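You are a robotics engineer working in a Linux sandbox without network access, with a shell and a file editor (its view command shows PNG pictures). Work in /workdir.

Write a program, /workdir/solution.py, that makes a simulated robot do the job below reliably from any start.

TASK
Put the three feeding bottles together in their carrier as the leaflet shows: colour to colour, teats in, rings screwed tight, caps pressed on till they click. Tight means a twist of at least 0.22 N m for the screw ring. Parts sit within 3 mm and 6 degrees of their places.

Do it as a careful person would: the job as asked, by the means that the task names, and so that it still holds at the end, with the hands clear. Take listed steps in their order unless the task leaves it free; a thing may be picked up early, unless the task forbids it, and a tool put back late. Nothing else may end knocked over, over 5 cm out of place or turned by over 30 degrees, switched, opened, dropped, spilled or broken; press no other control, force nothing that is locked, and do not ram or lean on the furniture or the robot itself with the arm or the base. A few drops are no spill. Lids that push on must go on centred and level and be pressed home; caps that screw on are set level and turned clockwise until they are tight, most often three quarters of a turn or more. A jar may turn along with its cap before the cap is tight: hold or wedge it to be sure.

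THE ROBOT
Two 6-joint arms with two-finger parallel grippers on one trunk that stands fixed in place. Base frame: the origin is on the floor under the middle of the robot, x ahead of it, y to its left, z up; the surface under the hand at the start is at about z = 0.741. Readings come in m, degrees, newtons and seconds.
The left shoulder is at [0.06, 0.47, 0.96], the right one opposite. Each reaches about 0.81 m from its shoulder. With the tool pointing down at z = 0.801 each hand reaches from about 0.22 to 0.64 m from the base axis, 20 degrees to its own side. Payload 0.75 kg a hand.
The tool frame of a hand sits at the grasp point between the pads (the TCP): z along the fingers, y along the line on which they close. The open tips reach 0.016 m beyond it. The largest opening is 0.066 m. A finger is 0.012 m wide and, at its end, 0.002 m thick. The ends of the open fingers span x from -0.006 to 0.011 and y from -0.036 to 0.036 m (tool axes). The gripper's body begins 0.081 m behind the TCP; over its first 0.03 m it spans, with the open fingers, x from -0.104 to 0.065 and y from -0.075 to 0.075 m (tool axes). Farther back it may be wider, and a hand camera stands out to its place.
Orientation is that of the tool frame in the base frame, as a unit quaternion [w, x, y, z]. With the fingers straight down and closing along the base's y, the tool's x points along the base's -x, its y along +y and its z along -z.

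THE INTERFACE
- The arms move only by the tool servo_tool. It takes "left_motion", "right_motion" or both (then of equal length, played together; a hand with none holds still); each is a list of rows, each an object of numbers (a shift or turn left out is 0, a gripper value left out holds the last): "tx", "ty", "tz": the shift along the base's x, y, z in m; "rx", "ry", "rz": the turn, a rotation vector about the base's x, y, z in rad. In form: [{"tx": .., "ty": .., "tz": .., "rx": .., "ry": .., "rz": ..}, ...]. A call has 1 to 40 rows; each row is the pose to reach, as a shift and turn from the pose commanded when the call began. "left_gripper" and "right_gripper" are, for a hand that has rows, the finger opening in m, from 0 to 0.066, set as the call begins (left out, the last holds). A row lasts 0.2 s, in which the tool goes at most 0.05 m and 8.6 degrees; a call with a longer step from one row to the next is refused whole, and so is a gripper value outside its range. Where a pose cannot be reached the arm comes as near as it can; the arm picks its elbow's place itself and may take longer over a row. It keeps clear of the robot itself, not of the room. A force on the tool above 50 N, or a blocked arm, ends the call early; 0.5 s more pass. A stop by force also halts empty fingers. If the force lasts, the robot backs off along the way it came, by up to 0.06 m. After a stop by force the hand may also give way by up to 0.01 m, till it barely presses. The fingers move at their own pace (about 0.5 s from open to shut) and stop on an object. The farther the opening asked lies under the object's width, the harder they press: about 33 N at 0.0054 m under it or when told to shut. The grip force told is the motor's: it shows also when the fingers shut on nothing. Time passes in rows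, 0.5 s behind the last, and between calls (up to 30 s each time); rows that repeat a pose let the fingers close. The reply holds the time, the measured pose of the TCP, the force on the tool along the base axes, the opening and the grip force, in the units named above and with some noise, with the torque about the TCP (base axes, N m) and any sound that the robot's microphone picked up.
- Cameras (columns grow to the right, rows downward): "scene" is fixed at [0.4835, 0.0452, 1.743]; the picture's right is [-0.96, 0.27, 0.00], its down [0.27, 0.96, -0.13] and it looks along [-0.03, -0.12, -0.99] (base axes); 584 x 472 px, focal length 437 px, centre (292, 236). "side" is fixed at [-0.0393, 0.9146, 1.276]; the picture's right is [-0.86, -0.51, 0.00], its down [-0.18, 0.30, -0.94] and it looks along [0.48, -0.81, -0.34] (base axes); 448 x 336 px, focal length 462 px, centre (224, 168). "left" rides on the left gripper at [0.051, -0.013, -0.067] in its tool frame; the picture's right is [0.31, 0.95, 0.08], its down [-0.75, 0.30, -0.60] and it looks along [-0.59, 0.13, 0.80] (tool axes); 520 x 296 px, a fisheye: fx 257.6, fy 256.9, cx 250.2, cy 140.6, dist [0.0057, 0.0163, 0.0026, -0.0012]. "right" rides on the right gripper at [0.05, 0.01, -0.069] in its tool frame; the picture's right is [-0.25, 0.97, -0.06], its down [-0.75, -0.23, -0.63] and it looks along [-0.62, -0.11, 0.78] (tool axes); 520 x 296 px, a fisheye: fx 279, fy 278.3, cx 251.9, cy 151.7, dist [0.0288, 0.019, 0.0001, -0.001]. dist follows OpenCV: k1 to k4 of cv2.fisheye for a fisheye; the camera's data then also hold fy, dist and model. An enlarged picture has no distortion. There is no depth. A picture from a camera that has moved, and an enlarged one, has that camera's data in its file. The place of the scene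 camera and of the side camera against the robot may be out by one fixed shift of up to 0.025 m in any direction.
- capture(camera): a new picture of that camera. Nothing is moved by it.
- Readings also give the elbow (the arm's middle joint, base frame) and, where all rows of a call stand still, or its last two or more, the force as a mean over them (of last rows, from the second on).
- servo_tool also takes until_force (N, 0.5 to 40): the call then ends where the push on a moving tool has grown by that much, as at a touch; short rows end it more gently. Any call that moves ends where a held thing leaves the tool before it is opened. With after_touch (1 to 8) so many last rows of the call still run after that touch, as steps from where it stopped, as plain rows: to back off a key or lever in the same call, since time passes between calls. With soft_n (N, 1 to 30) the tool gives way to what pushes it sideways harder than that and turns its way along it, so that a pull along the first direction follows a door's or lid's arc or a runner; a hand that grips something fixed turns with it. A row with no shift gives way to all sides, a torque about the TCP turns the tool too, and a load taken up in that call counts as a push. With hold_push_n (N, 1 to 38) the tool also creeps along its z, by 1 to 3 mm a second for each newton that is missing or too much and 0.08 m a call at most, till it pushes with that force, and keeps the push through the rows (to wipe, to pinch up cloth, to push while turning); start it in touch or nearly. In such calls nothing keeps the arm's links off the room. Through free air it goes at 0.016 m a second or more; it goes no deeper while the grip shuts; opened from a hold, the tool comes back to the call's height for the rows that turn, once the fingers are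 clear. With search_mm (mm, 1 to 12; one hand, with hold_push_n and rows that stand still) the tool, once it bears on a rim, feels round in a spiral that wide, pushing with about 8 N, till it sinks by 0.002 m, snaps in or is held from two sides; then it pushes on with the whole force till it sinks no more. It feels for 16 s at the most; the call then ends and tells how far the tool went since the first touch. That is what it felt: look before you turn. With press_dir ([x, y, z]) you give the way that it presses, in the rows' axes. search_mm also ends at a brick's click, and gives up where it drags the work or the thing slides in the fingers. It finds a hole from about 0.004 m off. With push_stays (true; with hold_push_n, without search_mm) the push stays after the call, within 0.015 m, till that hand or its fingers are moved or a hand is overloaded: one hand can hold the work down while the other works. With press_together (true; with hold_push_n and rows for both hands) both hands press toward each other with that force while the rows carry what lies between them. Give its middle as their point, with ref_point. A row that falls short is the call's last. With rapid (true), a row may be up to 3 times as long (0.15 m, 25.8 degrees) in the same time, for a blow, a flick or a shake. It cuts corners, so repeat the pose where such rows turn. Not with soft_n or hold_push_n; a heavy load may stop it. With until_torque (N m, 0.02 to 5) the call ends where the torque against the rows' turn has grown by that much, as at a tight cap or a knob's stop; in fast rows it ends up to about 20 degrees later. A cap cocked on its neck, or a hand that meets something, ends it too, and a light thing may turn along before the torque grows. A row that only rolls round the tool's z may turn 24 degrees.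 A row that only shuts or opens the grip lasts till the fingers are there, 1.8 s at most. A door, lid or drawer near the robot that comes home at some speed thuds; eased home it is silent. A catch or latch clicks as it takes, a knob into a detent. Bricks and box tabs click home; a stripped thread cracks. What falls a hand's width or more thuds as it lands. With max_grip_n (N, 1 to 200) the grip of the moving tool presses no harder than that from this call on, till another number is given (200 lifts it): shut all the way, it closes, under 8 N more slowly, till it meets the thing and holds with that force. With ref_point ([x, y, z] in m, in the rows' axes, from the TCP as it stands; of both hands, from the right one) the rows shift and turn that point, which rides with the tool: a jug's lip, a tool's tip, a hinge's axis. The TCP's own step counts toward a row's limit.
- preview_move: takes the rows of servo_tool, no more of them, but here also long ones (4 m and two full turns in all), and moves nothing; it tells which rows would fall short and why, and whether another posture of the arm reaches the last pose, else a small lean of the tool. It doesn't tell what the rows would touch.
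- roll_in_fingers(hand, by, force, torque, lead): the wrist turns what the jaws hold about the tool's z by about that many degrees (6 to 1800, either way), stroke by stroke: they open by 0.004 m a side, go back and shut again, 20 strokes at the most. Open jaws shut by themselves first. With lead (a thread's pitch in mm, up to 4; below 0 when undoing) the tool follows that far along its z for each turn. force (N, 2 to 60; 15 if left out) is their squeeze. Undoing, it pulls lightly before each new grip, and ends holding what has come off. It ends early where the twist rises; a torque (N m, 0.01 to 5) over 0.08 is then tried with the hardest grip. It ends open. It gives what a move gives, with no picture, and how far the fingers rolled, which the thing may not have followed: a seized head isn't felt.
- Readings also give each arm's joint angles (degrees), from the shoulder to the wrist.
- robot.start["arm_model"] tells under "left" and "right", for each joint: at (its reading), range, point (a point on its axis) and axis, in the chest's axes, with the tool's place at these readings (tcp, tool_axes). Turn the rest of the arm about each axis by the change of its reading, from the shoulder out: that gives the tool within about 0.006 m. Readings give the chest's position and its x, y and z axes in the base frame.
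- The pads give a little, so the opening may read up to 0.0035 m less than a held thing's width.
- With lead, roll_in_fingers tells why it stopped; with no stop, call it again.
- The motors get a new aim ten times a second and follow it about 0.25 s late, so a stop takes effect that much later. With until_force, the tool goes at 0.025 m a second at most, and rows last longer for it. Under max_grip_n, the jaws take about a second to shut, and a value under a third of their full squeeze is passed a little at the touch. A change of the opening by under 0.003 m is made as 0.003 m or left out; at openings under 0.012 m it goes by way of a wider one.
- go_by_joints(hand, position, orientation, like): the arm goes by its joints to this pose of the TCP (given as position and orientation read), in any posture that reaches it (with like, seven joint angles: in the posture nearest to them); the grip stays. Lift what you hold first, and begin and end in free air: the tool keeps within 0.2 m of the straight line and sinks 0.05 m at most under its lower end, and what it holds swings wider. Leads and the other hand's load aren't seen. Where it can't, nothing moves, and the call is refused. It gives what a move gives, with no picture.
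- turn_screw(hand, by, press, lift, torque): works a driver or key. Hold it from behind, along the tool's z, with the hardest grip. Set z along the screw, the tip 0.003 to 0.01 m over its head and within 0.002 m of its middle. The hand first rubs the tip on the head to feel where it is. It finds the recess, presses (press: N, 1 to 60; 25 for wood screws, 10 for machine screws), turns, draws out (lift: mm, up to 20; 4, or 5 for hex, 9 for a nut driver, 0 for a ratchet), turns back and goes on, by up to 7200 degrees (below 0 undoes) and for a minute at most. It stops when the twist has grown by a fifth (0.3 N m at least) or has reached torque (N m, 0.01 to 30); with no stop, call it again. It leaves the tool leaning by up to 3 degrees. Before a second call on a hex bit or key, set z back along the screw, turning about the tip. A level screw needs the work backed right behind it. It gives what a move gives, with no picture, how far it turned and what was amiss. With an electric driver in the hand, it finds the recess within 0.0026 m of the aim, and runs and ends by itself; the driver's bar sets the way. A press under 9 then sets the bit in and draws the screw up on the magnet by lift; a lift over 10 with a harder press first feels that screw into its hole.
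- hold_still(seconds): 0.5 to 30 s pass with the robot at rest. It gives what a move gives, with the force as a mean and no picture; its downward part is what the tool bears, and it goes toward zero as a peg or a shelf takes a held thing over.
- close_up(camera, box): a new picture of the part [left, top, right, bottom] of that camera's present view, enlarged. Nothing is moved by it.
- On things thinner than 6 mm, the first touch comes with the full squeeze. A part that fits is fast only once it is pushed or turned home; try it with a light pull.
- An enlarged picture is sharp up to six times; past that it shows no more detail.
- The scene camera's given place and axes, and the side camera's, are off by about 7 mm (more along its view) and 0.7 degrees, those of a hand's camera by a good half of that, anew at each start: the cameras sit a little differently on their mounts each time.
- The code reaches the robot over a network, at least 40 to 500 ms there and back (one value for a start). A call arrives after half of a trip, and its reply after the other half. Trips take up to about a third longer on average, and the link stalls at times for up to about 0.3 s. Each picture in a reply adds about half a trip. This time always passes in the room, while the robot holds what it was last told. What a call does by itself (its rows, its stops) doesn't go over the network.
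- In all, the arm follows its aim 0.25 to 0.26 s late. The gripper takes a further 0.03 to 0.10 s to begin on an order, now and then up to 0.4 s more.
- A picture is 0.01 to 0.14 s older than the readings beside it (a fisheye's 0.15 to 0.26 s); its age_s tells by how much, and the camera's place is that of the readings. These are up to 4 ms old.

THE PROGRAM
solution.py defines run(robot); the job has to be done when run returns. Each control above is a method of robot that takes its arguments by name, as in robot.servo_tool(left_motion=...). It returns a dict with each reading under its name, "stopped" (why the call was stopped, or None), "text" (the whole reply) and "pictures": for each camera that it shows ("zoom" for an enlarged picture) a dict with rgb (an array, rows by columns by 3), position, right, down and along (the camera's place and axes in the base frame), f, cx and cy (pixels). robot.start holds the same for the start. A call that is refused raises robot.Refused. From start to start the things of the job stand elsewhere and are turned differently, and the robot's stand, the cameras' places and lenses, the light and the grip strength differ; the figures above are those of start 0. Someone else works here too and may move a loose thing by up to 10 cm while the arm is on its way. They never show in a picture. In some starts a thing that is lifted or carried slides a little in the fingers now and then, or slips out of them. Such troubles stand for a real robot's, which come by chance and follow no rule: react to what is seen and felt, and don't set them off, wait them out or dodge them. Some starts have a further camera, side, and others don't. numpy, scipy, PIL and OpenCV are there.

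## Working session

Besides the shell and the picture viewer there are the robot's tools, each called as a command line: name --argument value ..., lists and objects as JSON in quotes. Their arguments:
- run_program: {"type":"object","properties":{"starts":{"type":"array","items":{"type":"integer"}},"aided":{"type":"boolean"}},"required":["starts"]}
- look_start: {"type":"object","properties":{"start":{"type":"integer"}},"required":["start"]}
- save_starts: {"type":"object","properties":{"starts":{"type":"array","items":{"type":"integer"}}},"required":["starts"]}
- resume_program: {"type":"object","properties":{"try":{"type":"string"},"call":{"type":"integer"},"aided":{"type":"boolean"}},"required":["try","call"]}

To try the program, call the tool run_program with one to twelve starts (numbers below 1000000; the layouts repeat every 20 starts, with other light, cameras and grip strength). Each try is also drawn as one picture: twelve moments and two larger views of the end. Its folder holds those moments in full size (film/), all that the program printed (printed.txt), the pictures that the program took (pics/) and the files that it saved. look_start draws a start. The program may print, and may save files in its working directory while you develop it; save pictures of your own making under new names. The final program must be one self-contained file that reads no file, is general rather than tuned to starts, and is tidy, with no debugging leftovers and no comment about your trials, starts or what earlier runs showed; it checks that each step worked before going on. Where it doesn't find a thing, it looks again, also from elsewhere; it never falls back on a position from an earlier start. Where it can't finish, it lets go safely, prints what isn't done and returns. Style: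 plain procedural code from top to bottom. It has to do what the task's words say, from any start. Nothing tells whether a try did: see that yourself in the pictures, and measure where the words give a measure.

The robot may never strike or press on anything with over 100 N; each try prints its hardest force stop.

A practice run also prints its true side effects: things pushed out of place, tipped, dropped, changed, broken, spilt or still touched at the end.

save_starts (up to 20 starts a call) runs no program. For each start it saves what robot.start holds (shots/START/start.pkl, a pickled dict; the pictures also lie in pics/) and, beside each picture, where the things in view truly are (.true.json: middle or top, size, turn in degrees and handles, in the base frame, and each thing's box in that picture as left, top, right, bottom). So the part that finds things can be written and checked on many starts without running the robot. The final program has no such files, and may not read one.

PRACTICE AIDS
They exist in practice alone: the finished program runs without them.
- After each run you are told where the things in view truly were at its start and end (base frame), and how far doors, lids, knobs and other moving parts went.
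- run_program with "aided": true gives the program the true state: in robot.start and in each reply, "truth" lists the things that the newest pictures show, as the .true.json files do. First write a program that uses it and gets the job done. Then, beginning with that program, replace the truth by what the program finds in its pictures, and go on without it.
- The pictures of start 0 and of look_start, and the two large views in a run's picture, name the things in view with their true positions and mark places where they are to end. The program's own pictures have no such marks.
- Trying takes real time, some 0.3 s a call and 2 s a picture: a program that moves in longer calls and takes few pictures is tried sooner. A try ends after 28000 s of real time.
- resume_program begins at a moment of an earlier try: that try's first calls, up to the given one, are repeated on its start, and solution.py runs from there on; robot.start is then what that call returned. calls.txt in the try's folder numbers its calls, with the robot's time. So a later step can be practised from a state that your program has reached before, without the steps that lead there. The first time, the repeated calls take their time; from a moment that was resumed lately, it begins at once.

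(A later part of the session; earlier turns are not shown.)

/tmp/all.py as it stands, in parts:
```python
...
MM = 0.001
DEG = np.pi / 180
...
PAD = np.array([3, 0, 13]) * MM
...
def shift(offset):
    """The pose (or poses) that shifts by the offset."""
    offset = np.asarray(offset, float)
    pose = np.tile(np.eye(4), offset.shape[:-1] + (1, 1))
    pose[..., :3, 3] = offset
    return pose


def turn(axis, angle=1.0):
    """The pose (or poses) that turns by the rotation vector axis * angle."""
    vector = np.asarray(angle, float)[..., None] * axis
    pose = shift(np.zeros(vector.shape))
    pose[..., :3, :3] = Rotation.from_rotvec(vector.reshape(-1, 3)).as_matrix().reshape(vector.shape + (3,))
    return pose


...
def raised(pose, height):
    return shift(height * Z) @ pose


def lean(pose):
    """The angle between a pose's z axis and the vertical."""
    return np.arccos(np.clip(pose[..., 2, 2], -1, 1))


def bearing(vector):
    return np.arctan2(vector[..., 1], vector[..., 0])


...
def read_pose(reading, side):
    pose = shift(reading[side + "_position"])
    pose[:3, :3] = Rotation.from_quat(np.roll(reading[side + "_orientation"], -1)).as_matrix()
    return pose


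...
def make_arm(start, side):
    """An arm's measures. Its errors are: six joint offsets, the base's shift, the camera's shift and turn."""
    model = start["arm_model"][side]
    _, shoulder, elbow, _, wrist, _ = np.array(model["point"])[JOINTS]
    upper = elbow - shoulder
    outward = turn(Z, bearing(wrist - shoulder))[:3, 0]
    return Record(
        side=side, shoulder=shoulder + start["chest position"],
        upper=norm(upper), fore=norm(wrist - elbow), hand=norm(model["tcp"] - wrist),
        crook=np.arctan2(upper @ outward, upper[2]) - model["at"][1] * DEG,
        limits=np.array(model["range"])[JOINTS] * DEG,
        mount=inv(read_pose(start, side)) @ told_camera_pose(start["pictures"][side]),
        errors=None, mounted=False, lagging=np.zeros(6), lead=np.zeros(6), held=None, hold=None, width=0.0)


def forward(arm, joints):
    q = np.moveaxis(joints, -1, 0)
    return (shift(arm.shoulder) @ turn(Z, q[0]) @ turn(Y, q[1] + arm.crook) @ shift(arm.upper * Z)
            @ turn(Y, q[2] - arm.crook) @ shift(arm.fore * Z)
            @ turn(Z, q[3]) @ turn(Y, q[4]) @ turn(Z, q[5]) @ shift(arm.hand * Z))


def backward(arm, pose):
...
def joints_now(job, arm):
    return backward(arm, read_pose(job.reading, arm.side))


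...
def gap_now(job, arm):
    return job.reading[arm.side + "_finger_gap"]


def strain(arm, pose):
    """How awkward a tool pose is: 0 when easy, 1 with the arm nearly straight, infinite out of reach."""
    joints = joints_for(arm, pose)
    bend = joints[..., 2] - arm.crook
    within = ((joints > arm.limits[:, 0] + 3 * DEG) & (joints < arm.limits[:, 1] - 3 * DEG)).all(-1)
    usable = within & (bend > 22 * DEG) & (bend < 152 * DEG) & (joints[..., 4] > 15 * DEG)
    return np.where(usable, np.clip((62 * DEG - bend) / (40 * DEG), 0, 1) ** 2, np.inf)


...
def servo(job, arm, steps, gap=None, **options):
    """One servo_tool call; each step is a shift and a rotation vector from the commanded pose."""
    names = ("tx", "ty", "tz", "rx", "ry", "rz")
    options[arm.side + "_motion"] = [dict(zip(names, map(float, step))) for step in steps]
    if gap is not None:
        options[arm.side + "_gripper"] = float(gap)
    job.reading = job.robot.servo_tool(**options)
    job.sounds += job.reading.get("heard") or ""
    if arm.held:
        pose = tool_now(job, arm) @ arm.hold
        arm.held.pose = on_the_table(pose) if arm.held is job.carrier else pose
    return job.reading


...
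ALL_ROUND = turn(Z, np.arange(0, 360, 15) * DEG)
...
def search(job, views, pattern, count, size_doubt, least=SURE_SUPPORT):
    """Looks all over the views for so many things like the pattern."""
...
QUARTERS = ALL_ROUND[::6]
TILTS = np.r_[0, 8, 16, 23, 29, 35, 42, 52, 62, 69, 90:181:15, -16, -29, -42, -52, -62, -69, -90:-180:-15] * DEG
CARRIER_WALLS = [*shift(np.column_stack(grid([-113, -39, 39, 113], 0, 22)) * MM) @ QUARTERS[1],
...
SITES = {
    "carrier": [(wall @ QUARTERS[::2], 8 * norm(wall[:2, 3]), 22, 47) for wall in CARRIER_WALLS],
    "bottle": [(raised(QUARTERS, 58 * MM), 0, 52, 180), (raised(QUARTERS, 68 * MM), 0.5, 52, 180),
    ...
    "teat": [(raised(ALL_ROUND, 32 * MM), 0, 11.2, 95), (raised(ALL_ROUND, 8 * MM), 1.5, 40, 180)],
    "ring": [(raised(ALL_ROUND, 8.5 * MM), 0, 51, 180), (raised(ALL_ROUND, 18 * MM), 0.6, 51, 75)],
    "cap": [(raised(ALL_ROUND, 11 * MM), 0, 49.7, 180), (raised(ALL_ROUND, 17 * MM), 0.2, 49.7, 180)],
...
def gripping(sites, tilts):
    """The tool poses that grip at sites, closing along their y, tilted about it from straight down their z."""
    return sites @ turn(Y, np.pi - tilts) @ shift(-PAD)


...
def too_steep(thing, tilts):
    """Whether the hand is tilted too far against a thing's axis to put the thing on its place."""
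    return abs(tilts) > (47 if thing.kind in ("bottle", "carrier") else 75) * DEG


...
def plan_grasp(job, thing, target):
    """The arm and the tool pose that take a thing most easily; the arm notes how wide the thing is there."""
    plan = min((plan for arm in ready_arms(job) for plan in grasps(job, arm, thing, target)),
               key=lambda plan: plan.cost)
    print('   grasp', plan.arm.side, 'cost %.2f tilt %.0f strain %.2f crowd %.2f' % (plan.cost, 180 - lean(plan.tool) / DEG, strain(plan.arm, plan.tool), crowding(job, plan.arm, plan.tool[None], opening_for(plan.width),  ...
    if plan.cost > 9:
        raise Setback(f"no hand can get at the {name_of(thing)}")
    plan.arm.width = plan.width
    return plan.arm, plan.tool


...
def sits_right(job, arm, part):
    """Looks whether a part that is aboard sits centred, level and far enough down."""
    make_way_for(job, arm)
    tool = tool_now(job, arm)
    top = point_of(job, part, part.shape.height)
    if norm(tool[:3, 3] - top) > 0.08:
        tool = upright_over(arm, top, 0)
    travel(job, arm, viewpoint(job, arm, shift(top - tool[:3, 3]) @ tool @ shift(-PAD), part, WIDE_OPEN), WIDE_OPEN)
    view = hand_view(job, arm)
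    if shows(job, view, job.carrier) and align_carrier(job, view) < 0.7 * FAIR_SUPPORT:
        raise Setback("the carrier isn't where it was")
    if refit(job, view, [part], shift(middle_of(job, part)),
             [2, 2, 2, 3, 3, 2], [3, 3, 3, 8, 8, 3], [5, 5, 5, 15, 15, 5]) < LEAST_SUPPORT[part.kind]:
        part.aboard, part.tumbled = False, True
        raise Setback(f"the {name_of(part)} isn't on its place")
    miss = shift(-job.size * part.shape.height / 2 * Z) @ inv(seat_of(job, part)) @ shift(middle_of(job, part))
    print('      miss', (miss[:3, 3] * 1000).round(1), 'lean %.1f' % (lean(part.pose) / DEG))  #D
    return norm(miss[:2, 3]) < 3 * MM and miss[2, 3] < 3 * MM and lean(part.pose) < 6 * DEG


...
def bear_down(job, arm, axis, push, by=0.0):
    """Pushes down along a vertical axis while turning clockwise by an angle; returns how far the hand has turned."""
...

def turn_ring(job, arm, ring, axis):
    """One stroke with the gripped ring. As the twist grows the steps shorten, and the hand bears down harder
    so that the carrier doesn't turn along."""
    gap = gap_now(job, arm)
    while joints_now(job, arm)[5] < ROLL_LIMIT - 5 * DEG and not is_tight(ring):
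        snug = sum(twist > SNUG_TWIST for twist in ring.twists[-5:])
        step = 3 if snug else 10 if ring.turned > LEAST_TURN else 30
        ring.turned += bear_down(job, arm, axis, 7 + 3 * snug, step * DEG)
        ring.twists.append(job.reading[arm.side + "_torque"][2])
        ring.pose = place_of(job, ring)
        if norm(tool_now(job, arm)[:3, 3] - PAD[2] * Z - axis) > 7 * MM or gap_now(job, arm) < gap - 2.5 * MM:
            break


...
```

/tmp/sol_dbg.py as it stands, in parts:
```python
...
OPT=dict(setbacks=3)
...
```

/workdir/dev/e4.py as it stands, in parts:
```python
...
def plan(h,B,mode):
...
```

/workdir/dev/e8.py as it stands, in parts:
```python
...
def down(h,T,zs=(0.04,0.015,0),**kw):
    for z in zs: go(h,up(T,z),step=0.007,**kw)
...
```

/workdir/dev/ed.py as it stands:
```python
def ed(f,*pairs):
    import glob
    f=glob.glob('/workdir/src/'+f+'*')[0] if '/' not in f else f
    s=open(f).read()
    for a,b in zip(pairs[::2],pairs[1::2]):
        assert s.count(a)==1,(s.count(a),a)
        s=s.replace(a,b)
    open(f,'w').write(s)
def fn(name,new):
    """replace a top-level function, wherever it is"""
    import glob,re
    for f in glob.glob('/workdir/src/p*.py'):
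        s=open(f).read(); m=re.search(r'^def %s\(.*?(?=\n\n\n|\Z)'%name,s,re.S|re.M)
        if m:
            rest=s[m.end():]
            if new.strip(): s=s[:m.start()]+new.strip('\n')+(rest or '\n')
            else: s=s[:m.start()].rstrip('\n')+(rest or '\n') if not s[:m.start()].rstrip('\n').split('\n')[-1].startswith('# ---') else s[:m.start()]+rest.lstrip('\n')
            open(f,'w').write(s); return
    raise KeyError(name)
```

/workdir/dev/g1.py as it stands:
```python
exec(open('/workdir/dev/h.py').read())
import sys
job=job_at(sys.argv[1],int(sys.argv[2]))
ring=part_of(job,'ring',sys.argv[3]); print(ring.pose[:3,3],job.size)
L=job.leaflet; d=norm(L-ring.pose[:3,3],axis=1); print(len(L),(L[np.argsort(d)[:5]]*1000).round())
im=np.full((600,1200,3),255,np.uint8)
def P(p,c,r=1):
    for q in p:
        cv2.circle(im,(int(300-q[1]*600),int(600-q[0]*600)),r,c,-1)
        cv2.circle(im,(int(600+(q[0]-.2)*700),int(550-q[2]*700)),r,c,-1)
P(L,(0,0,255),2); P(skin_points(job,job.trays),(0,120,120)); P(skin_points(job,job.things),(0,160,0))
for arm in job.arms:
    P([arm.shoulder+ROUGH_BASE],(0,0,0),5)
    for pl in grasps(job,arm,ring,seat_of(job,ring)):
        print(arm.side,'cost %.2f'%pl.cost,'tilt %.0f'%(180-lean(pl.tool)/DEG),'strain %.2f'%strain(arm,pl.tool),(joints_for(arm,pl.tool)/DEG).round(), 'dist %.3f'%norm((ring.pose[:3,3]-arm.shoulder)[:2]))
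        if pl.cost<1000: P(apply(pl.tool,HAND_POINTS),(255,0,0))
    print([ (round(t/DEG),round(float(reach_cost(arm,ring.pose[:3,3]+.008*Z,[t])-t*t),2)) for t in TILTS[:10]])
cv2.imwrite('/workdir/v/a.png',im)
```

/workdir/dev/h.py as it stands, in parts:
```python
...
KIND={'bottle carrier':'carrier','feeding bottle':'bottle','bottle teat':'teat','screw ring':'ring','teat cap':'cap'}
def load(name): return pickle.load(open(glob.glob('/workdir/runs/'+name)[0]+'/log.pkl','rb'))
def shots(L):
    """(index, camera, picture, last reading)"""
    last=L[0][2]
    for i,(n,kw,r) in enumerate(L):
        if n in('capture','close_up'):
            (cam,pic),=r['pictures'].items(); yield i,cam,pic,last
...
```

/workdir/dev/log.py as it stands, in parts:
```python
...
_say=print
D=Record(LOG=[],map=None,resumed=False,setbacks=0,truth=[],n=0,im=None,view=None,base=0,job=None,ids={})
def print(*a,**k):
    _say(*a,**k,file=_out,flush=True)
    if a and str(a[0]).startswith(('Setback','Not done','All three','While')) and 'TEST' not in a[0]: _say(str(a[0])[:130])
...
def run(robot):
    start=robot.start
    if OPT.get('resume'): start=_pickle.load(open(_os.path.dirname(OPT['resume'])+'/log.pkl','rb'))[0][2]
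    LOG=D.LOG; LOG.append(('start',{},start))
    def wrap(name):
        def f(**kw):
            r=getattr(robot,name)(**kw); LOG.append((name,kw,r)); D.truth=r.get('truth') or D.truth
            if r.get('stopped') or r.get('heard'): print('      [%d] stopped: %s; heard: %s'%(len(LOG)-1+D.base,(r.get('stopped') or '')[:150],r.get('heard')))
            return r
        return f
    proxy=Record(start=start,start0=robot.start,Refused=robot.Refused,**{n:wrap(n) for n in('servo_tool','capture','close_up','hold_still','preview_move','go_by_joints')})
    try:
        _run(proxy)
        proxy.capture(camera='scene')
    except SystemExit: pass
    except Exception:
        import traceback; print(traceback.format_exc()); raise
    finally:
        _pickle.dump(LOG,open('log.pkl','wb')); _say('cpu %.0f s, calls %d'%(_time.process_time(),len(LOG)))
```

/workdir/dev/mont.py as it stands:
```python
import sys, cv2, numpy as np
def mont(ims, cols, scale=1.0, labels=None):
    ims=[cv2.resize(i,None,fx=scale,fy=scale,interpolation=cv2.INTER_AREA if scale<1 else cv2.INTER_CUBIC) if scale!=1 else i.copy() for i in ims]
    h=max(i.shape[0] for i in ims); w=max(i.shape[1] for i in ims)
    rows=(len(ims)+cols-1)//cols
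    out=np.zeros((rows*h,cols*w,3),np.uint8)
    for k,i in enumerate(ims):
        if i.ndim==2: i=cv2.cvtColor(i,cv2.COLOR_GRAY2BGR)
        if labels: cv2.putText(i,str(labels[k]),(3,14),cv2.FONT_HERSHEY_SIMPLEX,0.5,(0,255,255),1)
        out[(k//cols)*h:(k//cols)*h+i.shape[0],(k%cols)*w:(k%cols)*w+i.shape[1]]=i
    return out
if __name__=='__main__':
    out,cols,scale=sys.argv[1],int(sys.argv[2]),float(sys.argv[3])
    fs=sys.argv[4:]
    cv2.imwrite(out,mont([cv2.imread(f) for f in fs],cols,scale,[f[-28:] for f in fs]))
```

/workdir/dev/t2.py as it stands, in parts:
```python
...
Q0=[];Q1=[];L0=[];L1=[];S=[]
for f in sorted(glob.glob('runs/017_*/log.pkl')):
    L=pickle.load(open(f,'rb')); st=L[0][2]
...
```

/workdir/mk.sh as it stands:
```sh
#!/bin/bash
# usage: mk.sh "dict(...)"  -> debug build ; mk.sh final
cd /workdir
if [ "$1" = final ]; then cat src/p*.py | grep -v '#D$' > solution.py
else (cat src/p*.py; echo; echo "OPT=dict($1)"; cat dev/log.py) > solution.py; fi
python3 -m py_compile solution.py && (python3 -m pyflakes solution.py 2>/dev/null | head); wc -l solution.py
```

```bash
cd /workdir; cat > dev/cm.py <<'E'
exec(open('/workdir/dev/h.py').read())
np.set_printoptions(precision=1,suppress=True,linewidth=200)
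L=load(sys.argv[1]); a,b,st=map(int,sys.argv[2:5])
arms={s:make_arm(L[0][2],s) for s in('left','right')}
C={s:read_pose(L[0][2],s) for s in arms}
for i,(n,k,r) in enumerate(L):
    if n!='servo_tool': continue
    s=[x for x in k if 'motion' in x][0].split('_')[0]
    v=np.array(list(k[s+'_motion'][-1].values())); p=C[s][:3,3]+v[:3]; C[s]=turn(v[3:])@C[s]; C[s][:3,3]=p
    R=read_pose(r,s)
    if r['stopped']: C[s]=R.copy()
    if a<=i<b and (i-a)%st==0: print(i,s[0],'cmd-read',(C[s]-R)[:3,3]*1000,(backward(arms[s],C[s])-backward(arms[s],R))/DEG,'F',np.array(r[s+'_wrist_force']))
E
python3 dev/cm.py 050_start408 1 850 45; echo; python3 dev/cm.py 050_start408 607 644 2; python3 - <<'E'
import re,glob,numpy as np
for f in sorted(glob.glob('/workdir/runs/050*/out.txt')+glob.glob('/workdir/runs/036*/out.txt')):
    A=[]
    for l in open(f):
        m=re.search(r'push \d+ roll \S+ off\[(.*?)\] F\[(.*?)\].* g(\S+)',l)
        if m and float(m[3])>30: A.append([*map(float,m[1].split()[:3]),*map(float,m[2].split())])
    if A: A=np.array(A); o=np.hypot(A[:,0],A[:,1]); F=np.hypot(A[:,3],A[:,4]); print(f.split('/')[3][-3:],'off',np.percentile(o,[50,95,100]).round(1),'F',np.percentile(F,[50,95,100]).round(0),end=' | ')
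E
```

```text
1 l cmd-read [-2.1  0.9 -6.5] [-1.3  0.2  1.1  0.8 -0.8 -1.1] F [ 3.4 -3.4  0.8]
136 l cmd-read [-1.4 -1.4 -3.8] [-0.5 -0.6  1.9  0.8 -2.6 -0.3] F [ 0.8 -1.1  1.9]
181 l cmd-read [-1.8 -1.8 -4.2] [ 0.2  0.5  0.2 -1.6 -0.7  1.4] F [-0.3  1.3  4. ]
226 l cmd-read [ 4.  -1.1  1.3] [-0.3  0.4 -1.1  1.8  0.2 -1.4] F [-2.3  0.9  2.4]
271 l cmd-read [ 0.9 -2.5  5.9] [-0.3 -0.4 -0.2  1.  -0.2 -0.6] F [-0.3 -0.2  3.1]
316 l cmd-read [-1.6 -0.3 -6.6] [ 0.1  0.9 -0.4 -0.7  0.3  1. ] F [-2.   3.5 11.7]
361 l cmd-read [-2.4  3.1 -8. ] [-0.4  0.2  1.3  1.1 -0.9  0.1] F [ 1.5 -1.3  5.1]
406 l cmd-read [  0.4   2.2 -14. ] [-0.3  1.6 -0.1  1.3 -0.4  1.7] F [-3.4  4.8 13.8]
451 r cmd-read [-1.3  2.1 -3.3] [-0.1 -0.8  2.1  0.9 -3.  -0.5] F [-1.5 -2.8  2.7]
496 r cmd-read [ 2.7 -6.  -9. ] [-0.2  0.7  0.4 -1.1  0.   1.4] F [-1.5  1.   5.7]
541 r cmd-read [  0.   -5.7 -14.5] [-0.   1.5  0.2 -0.9  0.2  2.7] F [ 1.8  2.6 11.6]
586 r cmd-read [ 0.2  0.4 -5.1] [-0.3 -0.3  1.7  0.9 -2.8 -0.7] F [-0.5 -0.8  1.9]
631 r cmd-read [-11.9   3.5  -7.7] [ 1.4  0.8  0.3  0.4 -0.2  0.6] F [ 4.  -2.7  9.2]
676 r cmd-read [-0.8 -5.8 -9.7] [ 0.1  1.   0.3 -0.9  0.4  1.1] F [0.  1.9 5. ]
721 r cmd-read [2.7 1.4 7.5] [-0.5 -1.3  1.3  1.5 -1.9 -1.4] F [ 2.6  4.1 -0.5]
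811 r cmd-read [ 0.9  1.  -4.8] [ 0.5  0.8 -0.3 -1.2 -0.6  1.2] F [-0.7 -0.5  2.3]

607 r cmd-read [-1.9  1.1 -5.6] [ 0.  -0.1  1.4  0.7 -2.4 -0.5] F [-0.5  1.4  3.1]
609 r cmd-read [ 0.2  3.9 -2.1] [-0.  -0.3  1.   0.7 -2.5 -0.6] F [-2.3 -5.3  0.8]
611 r cmd-read [  1.4  -0.9 -10.5] [-0.4  0.4  1.7  0.6 -3.1  0.1] F [-2.3 -3.1  9.3]
613 r cmd-read [ 6.6 -0.1 -8. ] [-0.7 -0.   1.8 -0.  -4.  -0.3] F [-6.  -6.7 14.2]
615 r cmd-read [10.3 -1.9 -5.6] [-1.  -0.1  1.4 -0.6 -3.3  0.6] F [-5.3 -4.9  8.6]
617 r cmd-read [13.1 -4.9 -5.7] [-1.3 -0.1  1.4 -1.  -2.9  1. ] F [-6.9 -4.8  5.5]
619 r cmd-read [14.7 -8.8 -6.7] [-1.6 -0.   1.6 -1.3 -2.5  1. ] F [-3.2  4.  10.8]
621 r cmd-read [ 14.9 -12.2  -6.9] [-1.8 -0.   1.5 -1.6 -1.6  1. ] F [-1.5  6.   8.8]
623 r cmd-read [ 11.5 -12.5  -6.9] [-1.3  0.   1.5 -1.9 -1.   1.4] F [-0.7  6.4  4.8]
625 r cmd-read [ 4.9 -5.8 -6.9] [-0.3  0.6  0.5 -1.6 -0.5  1.7] F [-0.8  3.   7.1]
627 r cmd-read [-0.9 -3.1 -6.8] [ 0.3  0.8  0.1 -0.9  0.2  1.3] F [-0.6 -1.   2.1]
629 r cmd-read [-5.8  1.  -7.6] [ 0.8  0.8  0.2 -0.2 -0.3  0.8] F [ 1.1  1.2 12. ]
631 r cmd-read [-11.9   3.5  -7.7] [ 1.4  0.8  0.3  0.4 -0.2  0.6] F [ 4.  -2.7  9.2]
633 r cmd-read [-17.7   6.6  -7.9] [ 1.9  1.1 -0.1  1.2  0.2  0.3] F [ 4.7 -0.8  6.9]
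635 r cmd-read [-21.7  10.8  -7.7] [ 2.3  1.  -0.   1.9 -0.5 -0.2] F [ 5.4 -3.6 10.1]
637 r cmd-read [-23.5  13.7  -6.2] [ 2.4  0.6  0.4  2.6 -1.4 -0.7] F [ 3.7 -6.6 12.7]
639 r cmd-read [-5.2  2.9 -4.1] [ 0.1  0.3  0.4  1.9 -1.  -1.3] F [ 0.2 -3.3  1.9]
641 r cmd-read [0.7 5.1 6.2] [-0.3 -0.7  0.   1.5 -1.  -1.2] F [ 0.6 -0.9 -3. ]
643 r cmd-read [3.2 2.3 8.7] [-0.5 -2.   1.6  0.7 -2.8 -1.2] F [ 0.5  0.7 -3.1]
100 off [0.5 1.1 1.8] F [2. 6. 7.] | 201 off [0.9 1.5 2. ] F [3. 6. 9.] | 209 off [0.7 1.4 2.4] F [2. 6. 9.] | 211 off [0.5 2.  4.5] F [ 3.  7. 10.] | 212 off [0.6 1.5 1.9] F [ 3.  7. 10.] | 213 off [0.7 1.5 1.7] F [ 2.  8. 11.] | 214 off [0.7 1.2 1.3] F [3. 7. 9.] | 216 off [0.7 3.1 5.6] F [ 2.  6. 10.] | 217 off [0.7 1.4 4.6] F [3. 7. 9.] | 218 off [0.9 2.  2.3] F [ 3.  8. 11.] | 219 off [0.8 2.8 8.3] F [ 3.  7. 11.] | 400 off [0.6 1.4 2.2] F [ 3.  7. 15.] | 402 off [0.6 1.3 2. ] F [ 3.  8. 10.] | 403 off [0.5 1.1 4.4] F [ 3.  7. 11.] | 404 off [0.4 1.2 2.4] F [ 2.  7. 11.] | 405 off [0.8 1.9 3.8] F [ 3.  8. 13.] | 406 off [0.6 1.5 1.9] F [ 3.  9. 12.] | 407 off [0.6 1.  1.3] F [ 3.  7. 11.] | 408 off [ 0.5  2.9 19.8] F [ 3.  8. 11.] | 410 off [0.6 1.4 1.9] F [3. 7. 8.] | 415 off [0.6 1.6 2.1] F [ 3.  7. 10.] | 419 off [0.6 1.6 2.3] F [3. 6. 9.] | 
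```

```bash
cd /workdir; cat > dev/cm2.py <<'E'
exec(open('/workdir/dev/h.py').read())
import re
for d in sorted(glob.glob('/workdir/runs/'+sys.argv[1]+'*/log.pkl')):
    L=pickle.load(open(d,'rb')); txt=open(d.replace('log.pkl','out.txt')).read()
    N={int(m[1]) for m in re.finditer(r'\[(\d+)\] push .* g[345]\d\.',txt)}
    base=int(sys.argv[2]) if len(sys.argv)>2 else 0
    arms={s:make_arm(L[0][2],s) for s in('left','right')}; C={s:read_pose(L[0][2],s) for s in arms}; A=[]
    for i,(n,k,r) in enumerate(L):
        if n!='servo_tool': continue
        s=[x for x in k if 'motion' in x][0].split('_')[0]
        v=np.array(list(k[s+'_motion'][-1].values())); p=C[s][:3,3]+v[:3]; C[s]=turn(v[3:])@C[s]; C[s][:3,3]=p
        R=read_pose(r,s)
        if r['stopped'] or (base and i+base not in N): C[s]=R.copy()
        if i+base in N: A.append(turn(Z,-bearing(R[:3,3]-arms[s].shoulder))[:3,:3]@(C[s]-R)[:3,3]*1000)
    A=np.array(A); print(d.split('/')[3][-4:],'radial',np.percentile(A[:,0],[0,5,50,95,100]).round(),'tang',np.percentile(abs(A[:,1]),[50,95,100]).round())
E
python3 dev/cm2.py 050
```

```text
t400 radial [-9. -7. -1.  2.  6.] tang [ 5. 13. 18.]
t403 radial [-8. -4. -1.  0.  1.] tang [ 2.  8. 10.]
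t404 radial [-7. -3. -0.  2.  3.] tang [ 3.  6. 15.]
t405 radial [-7. -5. -2.  1.  2.] tang [ 3. 11. 13.]
t406 radial [-7. -4.  0.  3.  6.] tang [ 2. 10. 12.]
t407 radial [-4. -3. -0.  2.  2.] tang [ 3.  9. 14.]
t408 radial [-11.  -6.  -3.   1.   4.] tang [ 3. 16. 28.]
t415 radial [-10.  -3.  -0.   2.   4.] tang [ 3.  8. 11.]
t419 radial [-8. -4. -1.  2.  3.] tang [ 3.  9. 10.]
```

```bash
cd /workdir; python3 - <<'E'
import sys; sys.path.insert(0,'dev')
from ed import *
ed('p1',"errors=None, mounted=False, lagging=np.zeros(6), lead=np.zeros(6), held=None, hold=None, width=0.0)",
"errors=None, mounted=False, lagging=np.zeros(6), lead=np.zeros(6), ordered=np.zeros(3),\n        held=None, hold=None, width=0.0)",
"""    job.sounds += job.reading.get("heard") or ""
""","""    job.sounds += job.reading.get("heard") or ""
    arm.ordered = arm.ordered + steps[-1][:3]
""",
"(joints > arm.limits[:, 0] + 3 * DEG) & (joints < arm.limits[:, 1] - 3 * DEG)","(joints > arm.limits[:, 0] + 1.5 * DEG) & (joints < arm.limits[:, 1] - 1.5 * DEG)")
ed('p6',"TILTS = np.r_[0, 8, 16, 23, 29, 35, 42, 52, 62, 69, 90:181:15, -16, -29, -42, -52, -62, -69, -90:-180:-15] * DEG",
"TILTS = np.r_[0, 8, 16, 23, 29, 35:52:4, 62, 69, 90:181:15, -16, -29, -42, -52, -62, -69, -90:-180:-15] * DEG",
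"(raised(ALL_ROUND, 18 * MM), 0.6, 51, 75)","(raised(ALL_ROUND, 12.5 * MM), 0.6, 51, 75)",
"""    return sites @ turn(Y, np.pi - tilts) @ shift(-PAD)
""","""    onward = 6 * MM * np.sin(tilts) * abs(np.cos(tilts))
    return sites @ shift(np.multiply.outer(onward, X)) @ turn(Y, np.pi - tilts) @ shift(-PAD)
""",
'''closing along their y, tilted about it from straight down their z."""''','''closing along their y, tilted about it from straight down their z.
    Slanting fingers reach a little farther, so that they don't squeeze a round thing away."""''',
"    if plan.cost > 9:\n","    if plan.cost > 12 + 8 * min(job.retries, 3):\n",
"(47 if thing.kind in","(49 if thing.kind in","22, 47) for wall","22, 49) for wall")
ed('p8','''def turn_ring(job, arm, ring, axis):
    """One stroke with the gripped ring. As the twist grows the steps shorten, and the hand bears down harder
    so that the carrier doesn't turn along."""
    gap = gap_now(job, arm)
''','''def overrun(job, arm):
    """How much farther than intended the tool's command has run ahead of it; only changes of this mean anything."""
    return arm.ordered - forward(arm, joints_now(job, arm) + arm.lead)[:3, 3]


def turn_ring(job, arm, ring, axis):
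    """One stroke with the gripped ring. As the twist grows the steps shorten, and the hand bears down harder
    so that the carrier doesn't turn along. Sideways the hand gives way, so as not to tip the carrier."""
    gap, unstrained = gap_now(job, arm), overrun(job, arm)
''',"""        ring.turned += bear_down(job, arm, axis, 7 + 3 * snug, step * DEG)
""","""        ring.turned += bear_down(job, arm, axis - 0.4 * (overrun(job, arm) - unstrained), 7 + 3 * snug, step * DEG)
""",
'''    """Looks whether a part that is aboard sits centred, level and far enough down."""''',
'''    """Looks whether a part that is aboard sits centred, far enough down and level; a cap's dome shows no lean."""''',
"and lean(part.pose) < 6 * DEG\n",'and (part.kind == "cap" or lean(part.pose) < 6 * DEG)\n')
ed('/workdir/dev/log.py',"""start=_pickle.load(open(_os.path.dirname(OPT['resume'])+'/log.pkl','rb'))[0][2]
    LOG=D.LOG; LOG.append(('start',{},start))
""","""start=_pickle.load(open('/workdir/runs/050_start400/log.pkl','rb'))[0][2]
    LOG=D.LOG; stream=open('log.pk','wb')
    def note(n,k,r):
        _pickle.dump((n,k,r),stream); stream.flush(); LOG.append((n,None,{'truth':r.get('truth') if len(LOG)<200 else None}))
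    note('start',{},start)
""","LOG.append((name,kw,r)); D.truth","note(name,kw,r); D.truth",
"_pickle.dump(LOG,open('log.pkl','wb')); _say('cpu %.0f s, calls %d'%(_time.process_time(),len(LOG)))",
"import resource; _say('cpu %.0f s, %d MB'%(_time.process_time(),resource.getrusage(0).ru_maxrss/1024))")
ed('/workdir/dev/h.py',"""def load(name): return pickle.load(open(glob.glob('/workdir/runs/'+name)[0]+'/log.pkl','rb'))""",
"""def load(name):
    d=glob.glob('/workdir/runs/'+name)[0]
    if os.path.exists(d+'/log.pkl'): return pickle.load(open(d+'/log.pkl','rb'))
    f=open(d+'/log.pk','rb'); L=[]
    while f.peek(1): L.append(pickle.load(f))
    return L""")
ed('/workdir/dev/cm2.py',"'*/log.pkl')):","'*/out.txt')):","L=pickle.load(open(d,'rb')); txt=open(d.replace('log.pkl','out.txt')).read()","L=load(d.split('/')[3]); txt=open(d).read()")
import pickle
pickle.dump([pickle.load(open('/workdir/runs/050_start400/log.pkl','rb'))[0]],open('/workdir/dev/anystart.pkl','wb'))
ed('/workdir/dev/log.py','/workdir/runs/050_start400/log.pkl','/workdir/dev/anystart.pkl')
E
grep -n "TILTS\[" src/*.py | cut -c1-150; for a in "050_start402 541 green" "050_start415 273 pink" "050_start402 572 green"; do python3 dev/g1.py $a | grep ^right; done; ./mk.sh "setbacks=8"; ls runs/050_start402/calls.txt
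```

```text
src/p6_plan.py:226:        numbers, tilts = grid(range(len(sites)), TILTS[abs(TILTS) <= steepest * DEG])
src/p6_plan.py:276:    onward = np.min([strain(other, next_tools) + reach_cost(other, seat_of(job, part)[:3, 3] + 0.06 * Z, TILTS[:7])
src/p6_plan.py:302:    costs = [reach_cost(arm, tops, TILTS[:4]) for arm in job.arms if parts_near(job, arm)]
right cost 6.95 tilt 43 strain 0.18 [ 40.  61.  56. -37.  28.  54.] dist 0.688
right cost 7.00 tilt 39 strain 0.29 [ 39.  62.  52. -27.  34.  44.] dist 0.688
right cost 3.18 tilt 35 strain 0.70 [ 32.  67.  40. -26.  46.  43.] dist 0.686
right cost 2.96 tilt 35 strain 0.69 [ 32.  67.  40. -26.  46.  43.] dist 0.686
right cost 13.79 tilt 49 strain 0.53 [ 38.  68.  44. -17.  21.  22.] dist 0.733
right cost 11.07 tilt 48 strain 0.55 [ 34.  68.  44.  23.  23. -28.] dist 0.733
2045 solution.pyls: cannot access 'runs/050_start402/calls.txt': No such file or directory
```

run_program --starts '[402,415,408]' --aided true

```text
start 402: the program ran to its end; ended at 1664 s after 798 calls; force stops 0; side effects: none; picture: runs/051_start402/film.png
truly, at the start (base frame, m): bottle carrier middle [0.548, 0.106, 0.763], turned 143.0 degrees; feeding bottle middle [0.469, 0.409, 0.799], turned 146.0 degrees; bottle teat middle [0.44, 0.276, 0.77], turned 119.0 degrees; feeding bottle middle [0.398, 0.352, 0.799], turned -26.0 degrees; bottle teat middle [0.486, 0.312, 0.77], turned -145.0 degrees; feeding bottle middle [0.558, 0.398, 0.799], turned -131.0 degrees; bottle teat middle [0.585, 0.315, 0.77], turned 44.0 degrees; screw ring middle [0.548, -0.138, 0.759], turned 27.0 degrees; teat cap middle [0.645, -0.172, 0.768], turned -104.0 degrees; screw ring middle [0.462, -0.146, 0.759], turned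 -104.0 degrees; teat cap middle [0.564, -0.23, 0.768], turned -147.0 degrees; screw ring middle [0.62, -0.075, 0.759], turned 2.0 degrees; teat cap middle [0.499, -0.212, 0.768], turned -175.0 degrees; bottle drying tray middle [0.487, 0.349, 0.75], turned -75.0 degrees
truly, at the end (base frame, m): bottle carrier middle [0.311, 0.016, 0.763], turned 106.0 degrees; feeding bottle middle [0.332, -0.062, 0.803], turned 14.0 degrees; bottle teat middle [0.332, -0.062, 0.869], turned 76.0 degrees; feeding bottle middle [0.311, 0.016, 0.803], turned -77.0 degrees; bottle teat middle [0.31, 0.016, 0.869], turned 170.0 degrees; feeding bottle middle [0.289, 0.094, 0.803], turned -166.0 degrees; bottle teat middle [0.29, 0.095, 0.869], turned -9.0 degrees; screw ring middle [0.332, -0.062, 0.855], turned -61.0 degrees; teat cap middle [0.332, -0.062, 0.879], turned -93.0 degrees; screw ring middle [0.311, 0.016, 0.855], turned 53.0 degrees; teat cap middle [0.311, 0.016, 0.879], turned -48.0 degrees; screw ring middle [0.289, 0.094, 0.855], turned -99.0 degrees; teat cap middle [0.289, 0.094, 0.879], turned -68.0 degrees; bottle drying tray middle [0.486, 0.348, 0.75], turned -75.0 degrees
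All three bottles are put together.
cpu 51 s, 665 MB

start 415: the program ran to its end; ended at 1715 s after 1051 calls; force stops 0; side effects: none; picture: runs/051_start415/film.png
truly, at the start (base frame, m): bottle carrier middle [0.501, 0.082, 0.763], turned 80.0 degrees; feeding bottle middle [0.502, 0.387, 0.797], turned 164.0 degrees; bottle teat middle [0.412, 0.309, 0.77], turned -128.0 degrees; feeding bottle middle [0.404, 0.411, 0.797], turned -112.0 degrees; bottle teat middle [0.503, 0.284, 0.77], turned -97.0 degrees; feeding bottle middle [0.576, 0.387, 0.797], turned -121.0 degrees; bottle teat middle [0.559, 0.312, 0.77], turned 136.0 degrees; screw ring middle [0.672, -0.159, 0.76], turned 8.0 degrees; teat cap middle [0.495, -0.208, 0.768], turned -37.0 degrees; screw ring middle [0.529, -0.096, 0.76], turned 79.0 degrees; teat cap middle [0.587, -0.19, 0.768], turned 78.0 degrees; screw ring middle [0.616, -0.133, 0.76], turned -65.0 degrees; teat cap middle [0.671, -0.244, 0.768], turned -50.0 degrees; bottle drying tray middle [0.492, 0.349, 0.751], turned -86.0 degrees
truly, at the end (base frame, m): bottle carrier middle [0.284, -0.003, 0.763], turned 101.0 degrees; feeding bottle middle [0.299, -0.079, 0.801], turned -80.0 degrees; bottle teat middle [0.3, -0.079, 0.864], turned -48.0 degrees; feeding bottle middle [0.283, -0.003, 0.801], turned -169.0 degrees; bottle teat middle [0.269, 0.073, 0.864], turned -151.0 degrees; feeding bottle middle [0.269, 0.073, 0.801], turned -170.0 degrees; bottle teat middle [0.283, -0.002, 0.864], turned 45.0 degrees; screw ring middle [0.299, -0.079, 0.851], turned -71.0 degrees; teat cap middle [0.299, -0.079, 0.874], turned -7.0 degrees; screw ring middle [0.283, -0.003, 0.851],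 turned -19.0 degrees; teat cap middle [0.283, -0.003, 0.874], turned 150.0 degrees; screw ring middle [0.269, 0.073, 0.851], turned -157.0 degrees; teat cap middle [0.269, 0.073, 0.874], turned 7.0 degrees; bottle drying tray middle [0.492, 0.349, 0.751], turned -86.0 degrees
Setback: the pink teat doesn't sit in the fingers as it should
Setback: the pink teat doesn't sit in the fingers as it should
Setback: the pink teat doesn't sit in the fingers as it should
Setback: the pink bottle isn't where it was
Setback: the pink bottle isn't where it was
Setback: the green teat doesn't go down to its place
All three bottles are put together.
cpu 72 s, 640 MB

start 408: the program ran to its end; ended at 1396 s after 815 calls; force stops 0; side effects: none; picture: runs/051_start408/film.png
truly, at the start (base frame, m): bottle carrier middle [0.577, 0.032, 0.751], turned -177.0 degrees; feeding bottle middle [0.683, 0.282, 0.784], turned -124.0 degrees; bottle teat middle [0.508, 0.222, 0.758], turned 52.0 degrees; feeding bottle middle [0.592, 0.309, 0.784], turned -39.0 degrees; bottle teat middle [0.6, 0.221, 0.758], turned -119.0 degrees; feeding bottle middle [0.536, 0.335, 0.784], turned -39.0 degrees; bottle teat middle [0.645, 0.198, 0.758], turned -115.0 degrees; screw ring middle [0.42, -0.177, 0.748], turned 152.0 degrees; teat cap middle [0.557, -0.322, 0.756], turned -131.0 degrees; screw ring middle [0.573, -0.2, 0.748], turned -43.0 degrees; teat cap middle [0.486, -0.301, 0.756], turned -32.0 degrees; screw ring middle [0.518, -0.179, 0.748], turned 129.0 degrees; teat cap middle [0.429, -0.249, 0.756], turned 130.0 degrees; ring drying tray middle [0.498, -0.236, 0.74], turned -102.0 degrees; bottle drying tray middle [0.594, 0.27, 0.74], turned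 -100.0 degrees
truly, at the end (base frame, m): bottle carrier middle [0.318, -0.009, 0.751], turned -136.0 degrees; feeding bottle middle [0.371, 0.042, 0.787], turned -139.0 degrees; bottle teat middle [0.266, -0.059, 0.847], turned 19.0 degrees; feeding bottle middle [0.319, -0.009, 0.787], turned -138.0 degrees; bottle teat middle [0.319, -0.009, 0.847], turned -171.0 degrees; feeding bottle middle [0.266, -0.059, 0.787], turned 131.0 degrees; screw ring middle [0.371, 0.042, 0.834], turned 69.0 degrees; teat cap middle [0.371, 0.042, 0.856], turned -115.0 degrees; screw ring middle [0.319, -0.009, 0.834], turned -141.0 degrees; teat cap middle [0.319, -0.009, 0.856], turned -77.0 degrees; screw ring middle [0.266, -0.059, 0.834], turned 0.0 degrees; teat cap middle [0.266, -0.059, 0.856], turned 163.0 degrees; ring drying tray middle [0.498, -0.237, 0.74], turned -102.0 degrees
All three bottles are put together.
cpu 50 s, 665 MB
```

```bash
cd /workdir; python3 dev/cm2.py 051; sed -n '/==== pink teat/,/==== pink ring/p' runs/051_start415/out.txt | grep -v "^ *tray\|carrier+\|place cost\|at call" | cut -c1-130 | head -90
```

```text
t402 radial [-9. -5. -1.  0.  2.] tang [1. 3. 5.]
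t408 radial [-11.  -8.  -3.  -1.   1.] tang [1. 4. 5.]
t415 radial [-7. -4. -2.  0.  1.] tang [1. 4. 6.]
   grasp left cost 0.23 tilt 23 strain 0.00 crowd 0.00 site 32 hold 23 [-18.  18. 127. -43.  21.  85.]
    #189 fit teat sup 0.85 share 0.49 d[-0.4  0.9  0.   0.   0.   0. ] E[-0.2  0.8  0. ] tilt 0/0
    #191 fit teat sup 0.92 share 0.62 d[ 0.2 -0.6  0.   0.   0.   0. ] E[0.1 0.2 0. ] tilt 0/0
      [193]  off[ 0.6 -0.2 -0.   0.2 -0.2  0.1] F[-3.  1.  2.] T-0.15 g33.5
      gap 9.6 force 9
    #196 fit held teat sup 0.66 share 0.52 d[-0.1  0.2  0.5  0.1 -0.2 -0. ] E[-1.4  1.3  0.3] tilt 3/1
    #198 fit held teat sup 0.68 share 0.54 d[-0.2  0.1  0.3 -0.1 -0.  -0. ] E[-0.6  1.3  2.4] tilt 3/1
    #198 fit bottle sup 0.80 share 0.69 d[ 0.2 -0.2  0.4  0.2  0.1  0. ] E[ 0.1 -0.2  0.8] tilt 0/0 yaw -0
      top 0.80 share 0.69
 (0.1 0.3 10.6|2) (0.4 -0.2 5.4|2) (0.3 0.4 0.5|1)
    #203 fit held teat sup 0.59 share 0.56 d[-0.2  0.1  0.3 -0.1 -0.  -0. ] E[-0.6  1.5  2. ] tilt 3/1
    #203 fit held teat sup 0.67 share 0.55 d[-1.3 -0.2  3.1 -0.1  2.   0.1] E[-1.5  2.8  5. ] tilt 3/2
    #203 fit held teat sup 0.72 share 0.55 d[-1.1 -0.2  4.4 -0.5  7.7  1.1] E[-1.9  3.5  6.9] tilt 3/8
 (1.2 -0.7 11.5|2) (1.1 -0.9 11.4|4) (1.1 -0.8 11.1|5)
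      wriggled 11.1 -> 11.5
      wriggled 11.5 -> 12.0
    #210 fit held teat sup 0.70 share 0.52 d[ 0.7 -0.4  0.2 -0.2 -0.1  0. ] E[-2.4  3.7  6.5] tilt 9/1
      down [-0.5  0.6 11.2] lean 1.1
    #213 fit held teat sup 0.73 share 0.55 d[ 0.2 -0.2 -0.2 -0.2  0.   0. ] E[-2.   3.   6.7] tilt 8/1
    #213 fit bottle sup 0.79 share 0.60 d[ 0.4  0.6  0.1 -0.   0.1  0. ] E[0.5 0.3 0.9] tilt 0/0 yaw -0
      top 0.79 share 0.60
 (-0.5 0.8 9.5|3) (0.0 0.8 5.2|2) (0.3 0.5 -0.4|3)
    #218 fit held teat sup 0.70 share 0.56 d[ 0.2 -0.1 -0.2 -0.1  0.1  0. ] E[-1.9  3.8  5.9] tilt 8/1
 (0.3 0.4 16.4|3) (1.2 -0.3 12.0|3) (2.1 -2.6 11.9|7) (2.4 -2.9 11.7|11)
      wriggled 11.7 -> 10.3
      wriggled 10.3 -> 4.6
    #225 fit held teat sup 0.14 share 0.57 d[ 0.5  0.1  0.7  0.2 -0.1 -0. ] E[-3.8  7.6  3.7] tilt 29/1
    #225 fit held teat sup 0.58 share 0.48 d[ 6.3  0.   4.   0.  -2.1  0. ] E[-1.9  1.9  6.9] tilt 29/2
    #225 fit held teat sup 0.67 share 0.49 d[  5.9   0.1   2.8   1.4 -15.1   2.2] E[-1.3  0.7  4.6] tilt 29/15
      down [-4.5 -2.1  8.4] lean 1.8
    #228 fit held teat sup 0.60 share 0.52 d[-0.2 -0.1 -0.4 -0.1 -0.1  0. ] E[-2.   2.2  8. ] tilt 27/1
    #228 fit held teat sup 0.60 share 0.49 d[ 1.3  0.1 -2.4  0.  -0.6  0. ] E[-1.2  0.8  6. ] tilt 27/2
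    #228 fit held teat sup 0.61 share 0.46 d[ 2.5  0.2 -3.9  0.4 -2.3  2.2] E[-0.6 -0.3  4.6] tilt 27/3
    #228 fit bottle sup 0.81 share 0.68 d[-1.1  0.3  0.2  0.  -0.   0. ] E[0.3 0.2 1.2] tilt 0/0 yaw -1
      top 0.81 share 0.68
 (-1.4 0.9 9.2|2) (0.2 0.3 3.4|1) (0.6 0.1 1.5|3) (0.8 -0.0 -0.3|3)
    #234 fit held teat sup 0.57 share 0.51 d[-0.1 -0.1 -0.3 -0.1 -0.2  0. ] E[-2.7  1.3  7.1] tilt 27/1
    #234 fit held teat sup 0.62 share 0.46 d[ 1.6 -0.  -2.5 -0.  -0.6  0. ] E[-1.9 -0.2  4.9] tilt 27/2
    #234 fit held teat sup 0.67 share 0.49 d[ 1.4  0.1 -2.2 -0.1 -2.   2.2] E[-1.8 -0.1  5.2] tilt 27/3
    #234 fit bottle sup 0.83 share 0.21 d[ 0.1  0.  -0.2 -0.   0.  -0. ] E[0.3 0.3 1. ] tilt 0/0 yaw -1
      top 0.83 share 0.21
 (0.7 -0.2 16.6|3) (0.5 0.1 11.3|2) (0.9 -1.1 9.9|4) (1.8 -2.2 9.4|7)
      wriggled 9.3 -> 3.6
      wriggled 3.6 -> 0.8
    #241 fit held teat sup 0.25 share 0.45 d[ 0.5  0.2  0.4  0.2 -0.2 -0. ] E[-2.5  3.1  5.9] tilt 34/2
    #241 fit held teat sup 0.34 share 0.48 d[ 6.2 -0.2  6.8 -0.1 -1.2  0. ] E[-1.  -2.6 12.2] tilt 34/2
    #241 fit held teat sup 0.19 share 0.41 d[4.7 0.  6.5 0.1 5.5 2. ] E[-1.5 -0.7 11.9] tilt 34/6
Setback: the pink teat doesn't sit in the fingers as it should
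 t 0.99 t 0.99 r 0.97 r 0.98 r 0.97 c 0.87 c 0.90 c 0.92 missing []
    #251 fit held teat sup 0.50 share 0.49 d[ 1.6  0.2  1.2 -0.1 -0.8 -0. ] E[ 0.1 -1.4  7.4] tilt 7/27
    #251 fit held teat sup 0.62 share 0.49 d[ 2.3  0.2  1.2 -0.3 -1.2  0. ] E[ 0.5 -2.   7. ] tilt 7/26
    #253 fit held teat sup 0.62 share 0.44 d[ 0.2  0.3  0.  -0.  -0.2  0. ] E[-1.5  0.2  7.7] tilt 32/2
    #253 fit bottle sup 0.81 share 0.67 d[-0.5 -0.8  0.4  0.2  0.   0. ] E[ 0.8 -0.2  0.8] tilt 0/0 yaw 0
      top 0.81 share 0.67
 (-0.3 0.8 8.4|2) (0.2 -0.5 4.4|3) (-0.3 0.6 0.2|3)
    #258 fit held teat sup 0.60 share 0.45 d[-0.1  0.1 -0.2 -0.  -0.1  0. ] E[-1.1  0.6  7.3] tilt 33/2
    #258 fit bottle sup 0.83 share 0.28 d[ 0.9  0.1 -0.4 -0.   0.1 -0. ] E[0.5 0.8 0.3] tilt 0/0 yaw 0
      top 0.83 share 0.28
 (0.1 -0.3 17.4|3) (0.7 -0.5 12.4|3) (0.5 -0.3 9.1|5) (2.0 -1.5 8.8|6)
      wriggled 8.8 -> 2.4
    #264 fit held teat sup 0.23 share 0.35 d[ 0.1  0.1  0.1  0.2 -0.2 -0. ] E[-1.8  1.3  7.1] tilt 35/2
    #264 fit held teat sup 0.33 share 0.50 d[ 4.5 -0.1  4.5 -0.1 -1.5  0. ] E[-0.3 -3.  11.6] tilt 35/2
    #264 fit held teat sup 0.28 share 0.50 d[ 5.  -0.5  2.2  0.6  0.7 -1.3] E[-0.4 -3.4  9.2] tilt 35/2
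Setback: the pink teat doesn't sit in the fingers as it should
 t 0.99 t 0.98 r 0.97 r 0.97 r 0.97 c 0.87 c 0.91 c 0.91 missing []
    #274 fit held teat sup 0.56 share 0.42 d[ 0.3 -0.   0.2 -0.  -0.3  0. ] E[ 0.7 -1.9  6.4] tilt 9/26
    #274 fit held teat sup 0.61 share 0.41 d[ 2.  -0.  -1.6 -0.2 -0.8  0. ] E[ 1.1 -2.6  4.2] tilt 9/25
    #274 fit held teat sup 0.68 share 0.42 d[  0.5   0.   -2.   -0.4 -16.2   2.6] E[ 0.9 -2.   5. ] tilt 9/10
    #276 fit held teat sup 0.74 share 0.44 d[-0.  -0.1 -0.   0.  -0.   0. ] E[-0.9 -1.   5.8] tilt 18/2
    #276 fit bottle sup 0.80 share 0.64 d[-0.2 -0.7  0.2  0.2  0.   0. ] E[0.8 0.2 0.6] tilt 0/0 yaw 0
      top 0.80 share 0.64
 (0.1 2.0 6.3|-2) (0.1 1.3 1.4|0) (0.4 0.2 1.6|0) (0.7 -0.3 -0.3|2)
    #282 fit held teat sup 0.68 share 0.42 d[-0.1 -0.1 -0.   0.1 -0.   0. ] E[-1.1 -1.2  5.7] tilt 18/2
    #282 fit bottle sup 0.45 share 0.25 d[-0.1  0.1  0.  -0.  -0.   0. ] E[0.7 0.1 0.6] tilt 0/0 yaw 0
      top 0.45 share 0.25
 (0.8 -0.1 16.6|2) (0.9 -0.7 13.9|2) (1.3 -1.0 8.2|4) (1.6 -2.2 8.0|10)
      wriggled 8.0 -> 6.9
      wriggled 6.9 -> -2.8
    #289 fit held teat sup 0.15 share 0.27 d[ 0.3  0.1  0.1  0.1 -0.2  0. ] E[-1.   0.6  5.6] tilt 24/2
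    #289 fit held teat sup 0.17 share 0.24 d[0.6 0.  0.2 0.1 0.  0. ] E[-0.9  0.2  5.6] tilt 24/2
    #289 fit held teat sup 0.21 share 0.21 d[ 0.9 -0.1 -0.1  1.4  1.6 -0.3] E[-1.   0.1  5.3] tilt 24/3
Setback: the pink teat doesn't sit in the fingers as it should
 t 0.99 t 0.98 r 0.97 r 0.98 r 0.97 c 0.88 c 0.91 c 0.92 missing []
    #299 fit held teat sup 0.56 share 0.43 d[ 1.9 -0.   0.6 -0.  -1.8  0. ] E[ 1.2 -2.2  6. ] tilt 16/8
    #299 fit held teat sup 0.75 share 0.35 d[ 3.5 -0.1 -1.1 -0.  -1.7  0. ] E[ 2.  -3.3  4. ] tilt 16/9
    #301 fit held teat sup 0.74 share 0.35 d[ 0.  -0.1 -0.1  0.1 -0.2  0. ] E[ 0.1 -3.6  4.2] tilt 24/2
    #301 fit bottle sup 0.08 share 0.64 d[ 2.3  2.2 -0.4 -0.2  0.2 -0. ] E[ 12.4 -74.   -0. ] tilt 0/0 yaw 0
      top 0.04 share 0.64
Setback: the pink bottle isn't where it was
 t 0.99 t 0.99 r 0.97 r 0.98 r 0.97 c 0.88 c 0.91 c 0.92 missing []
```

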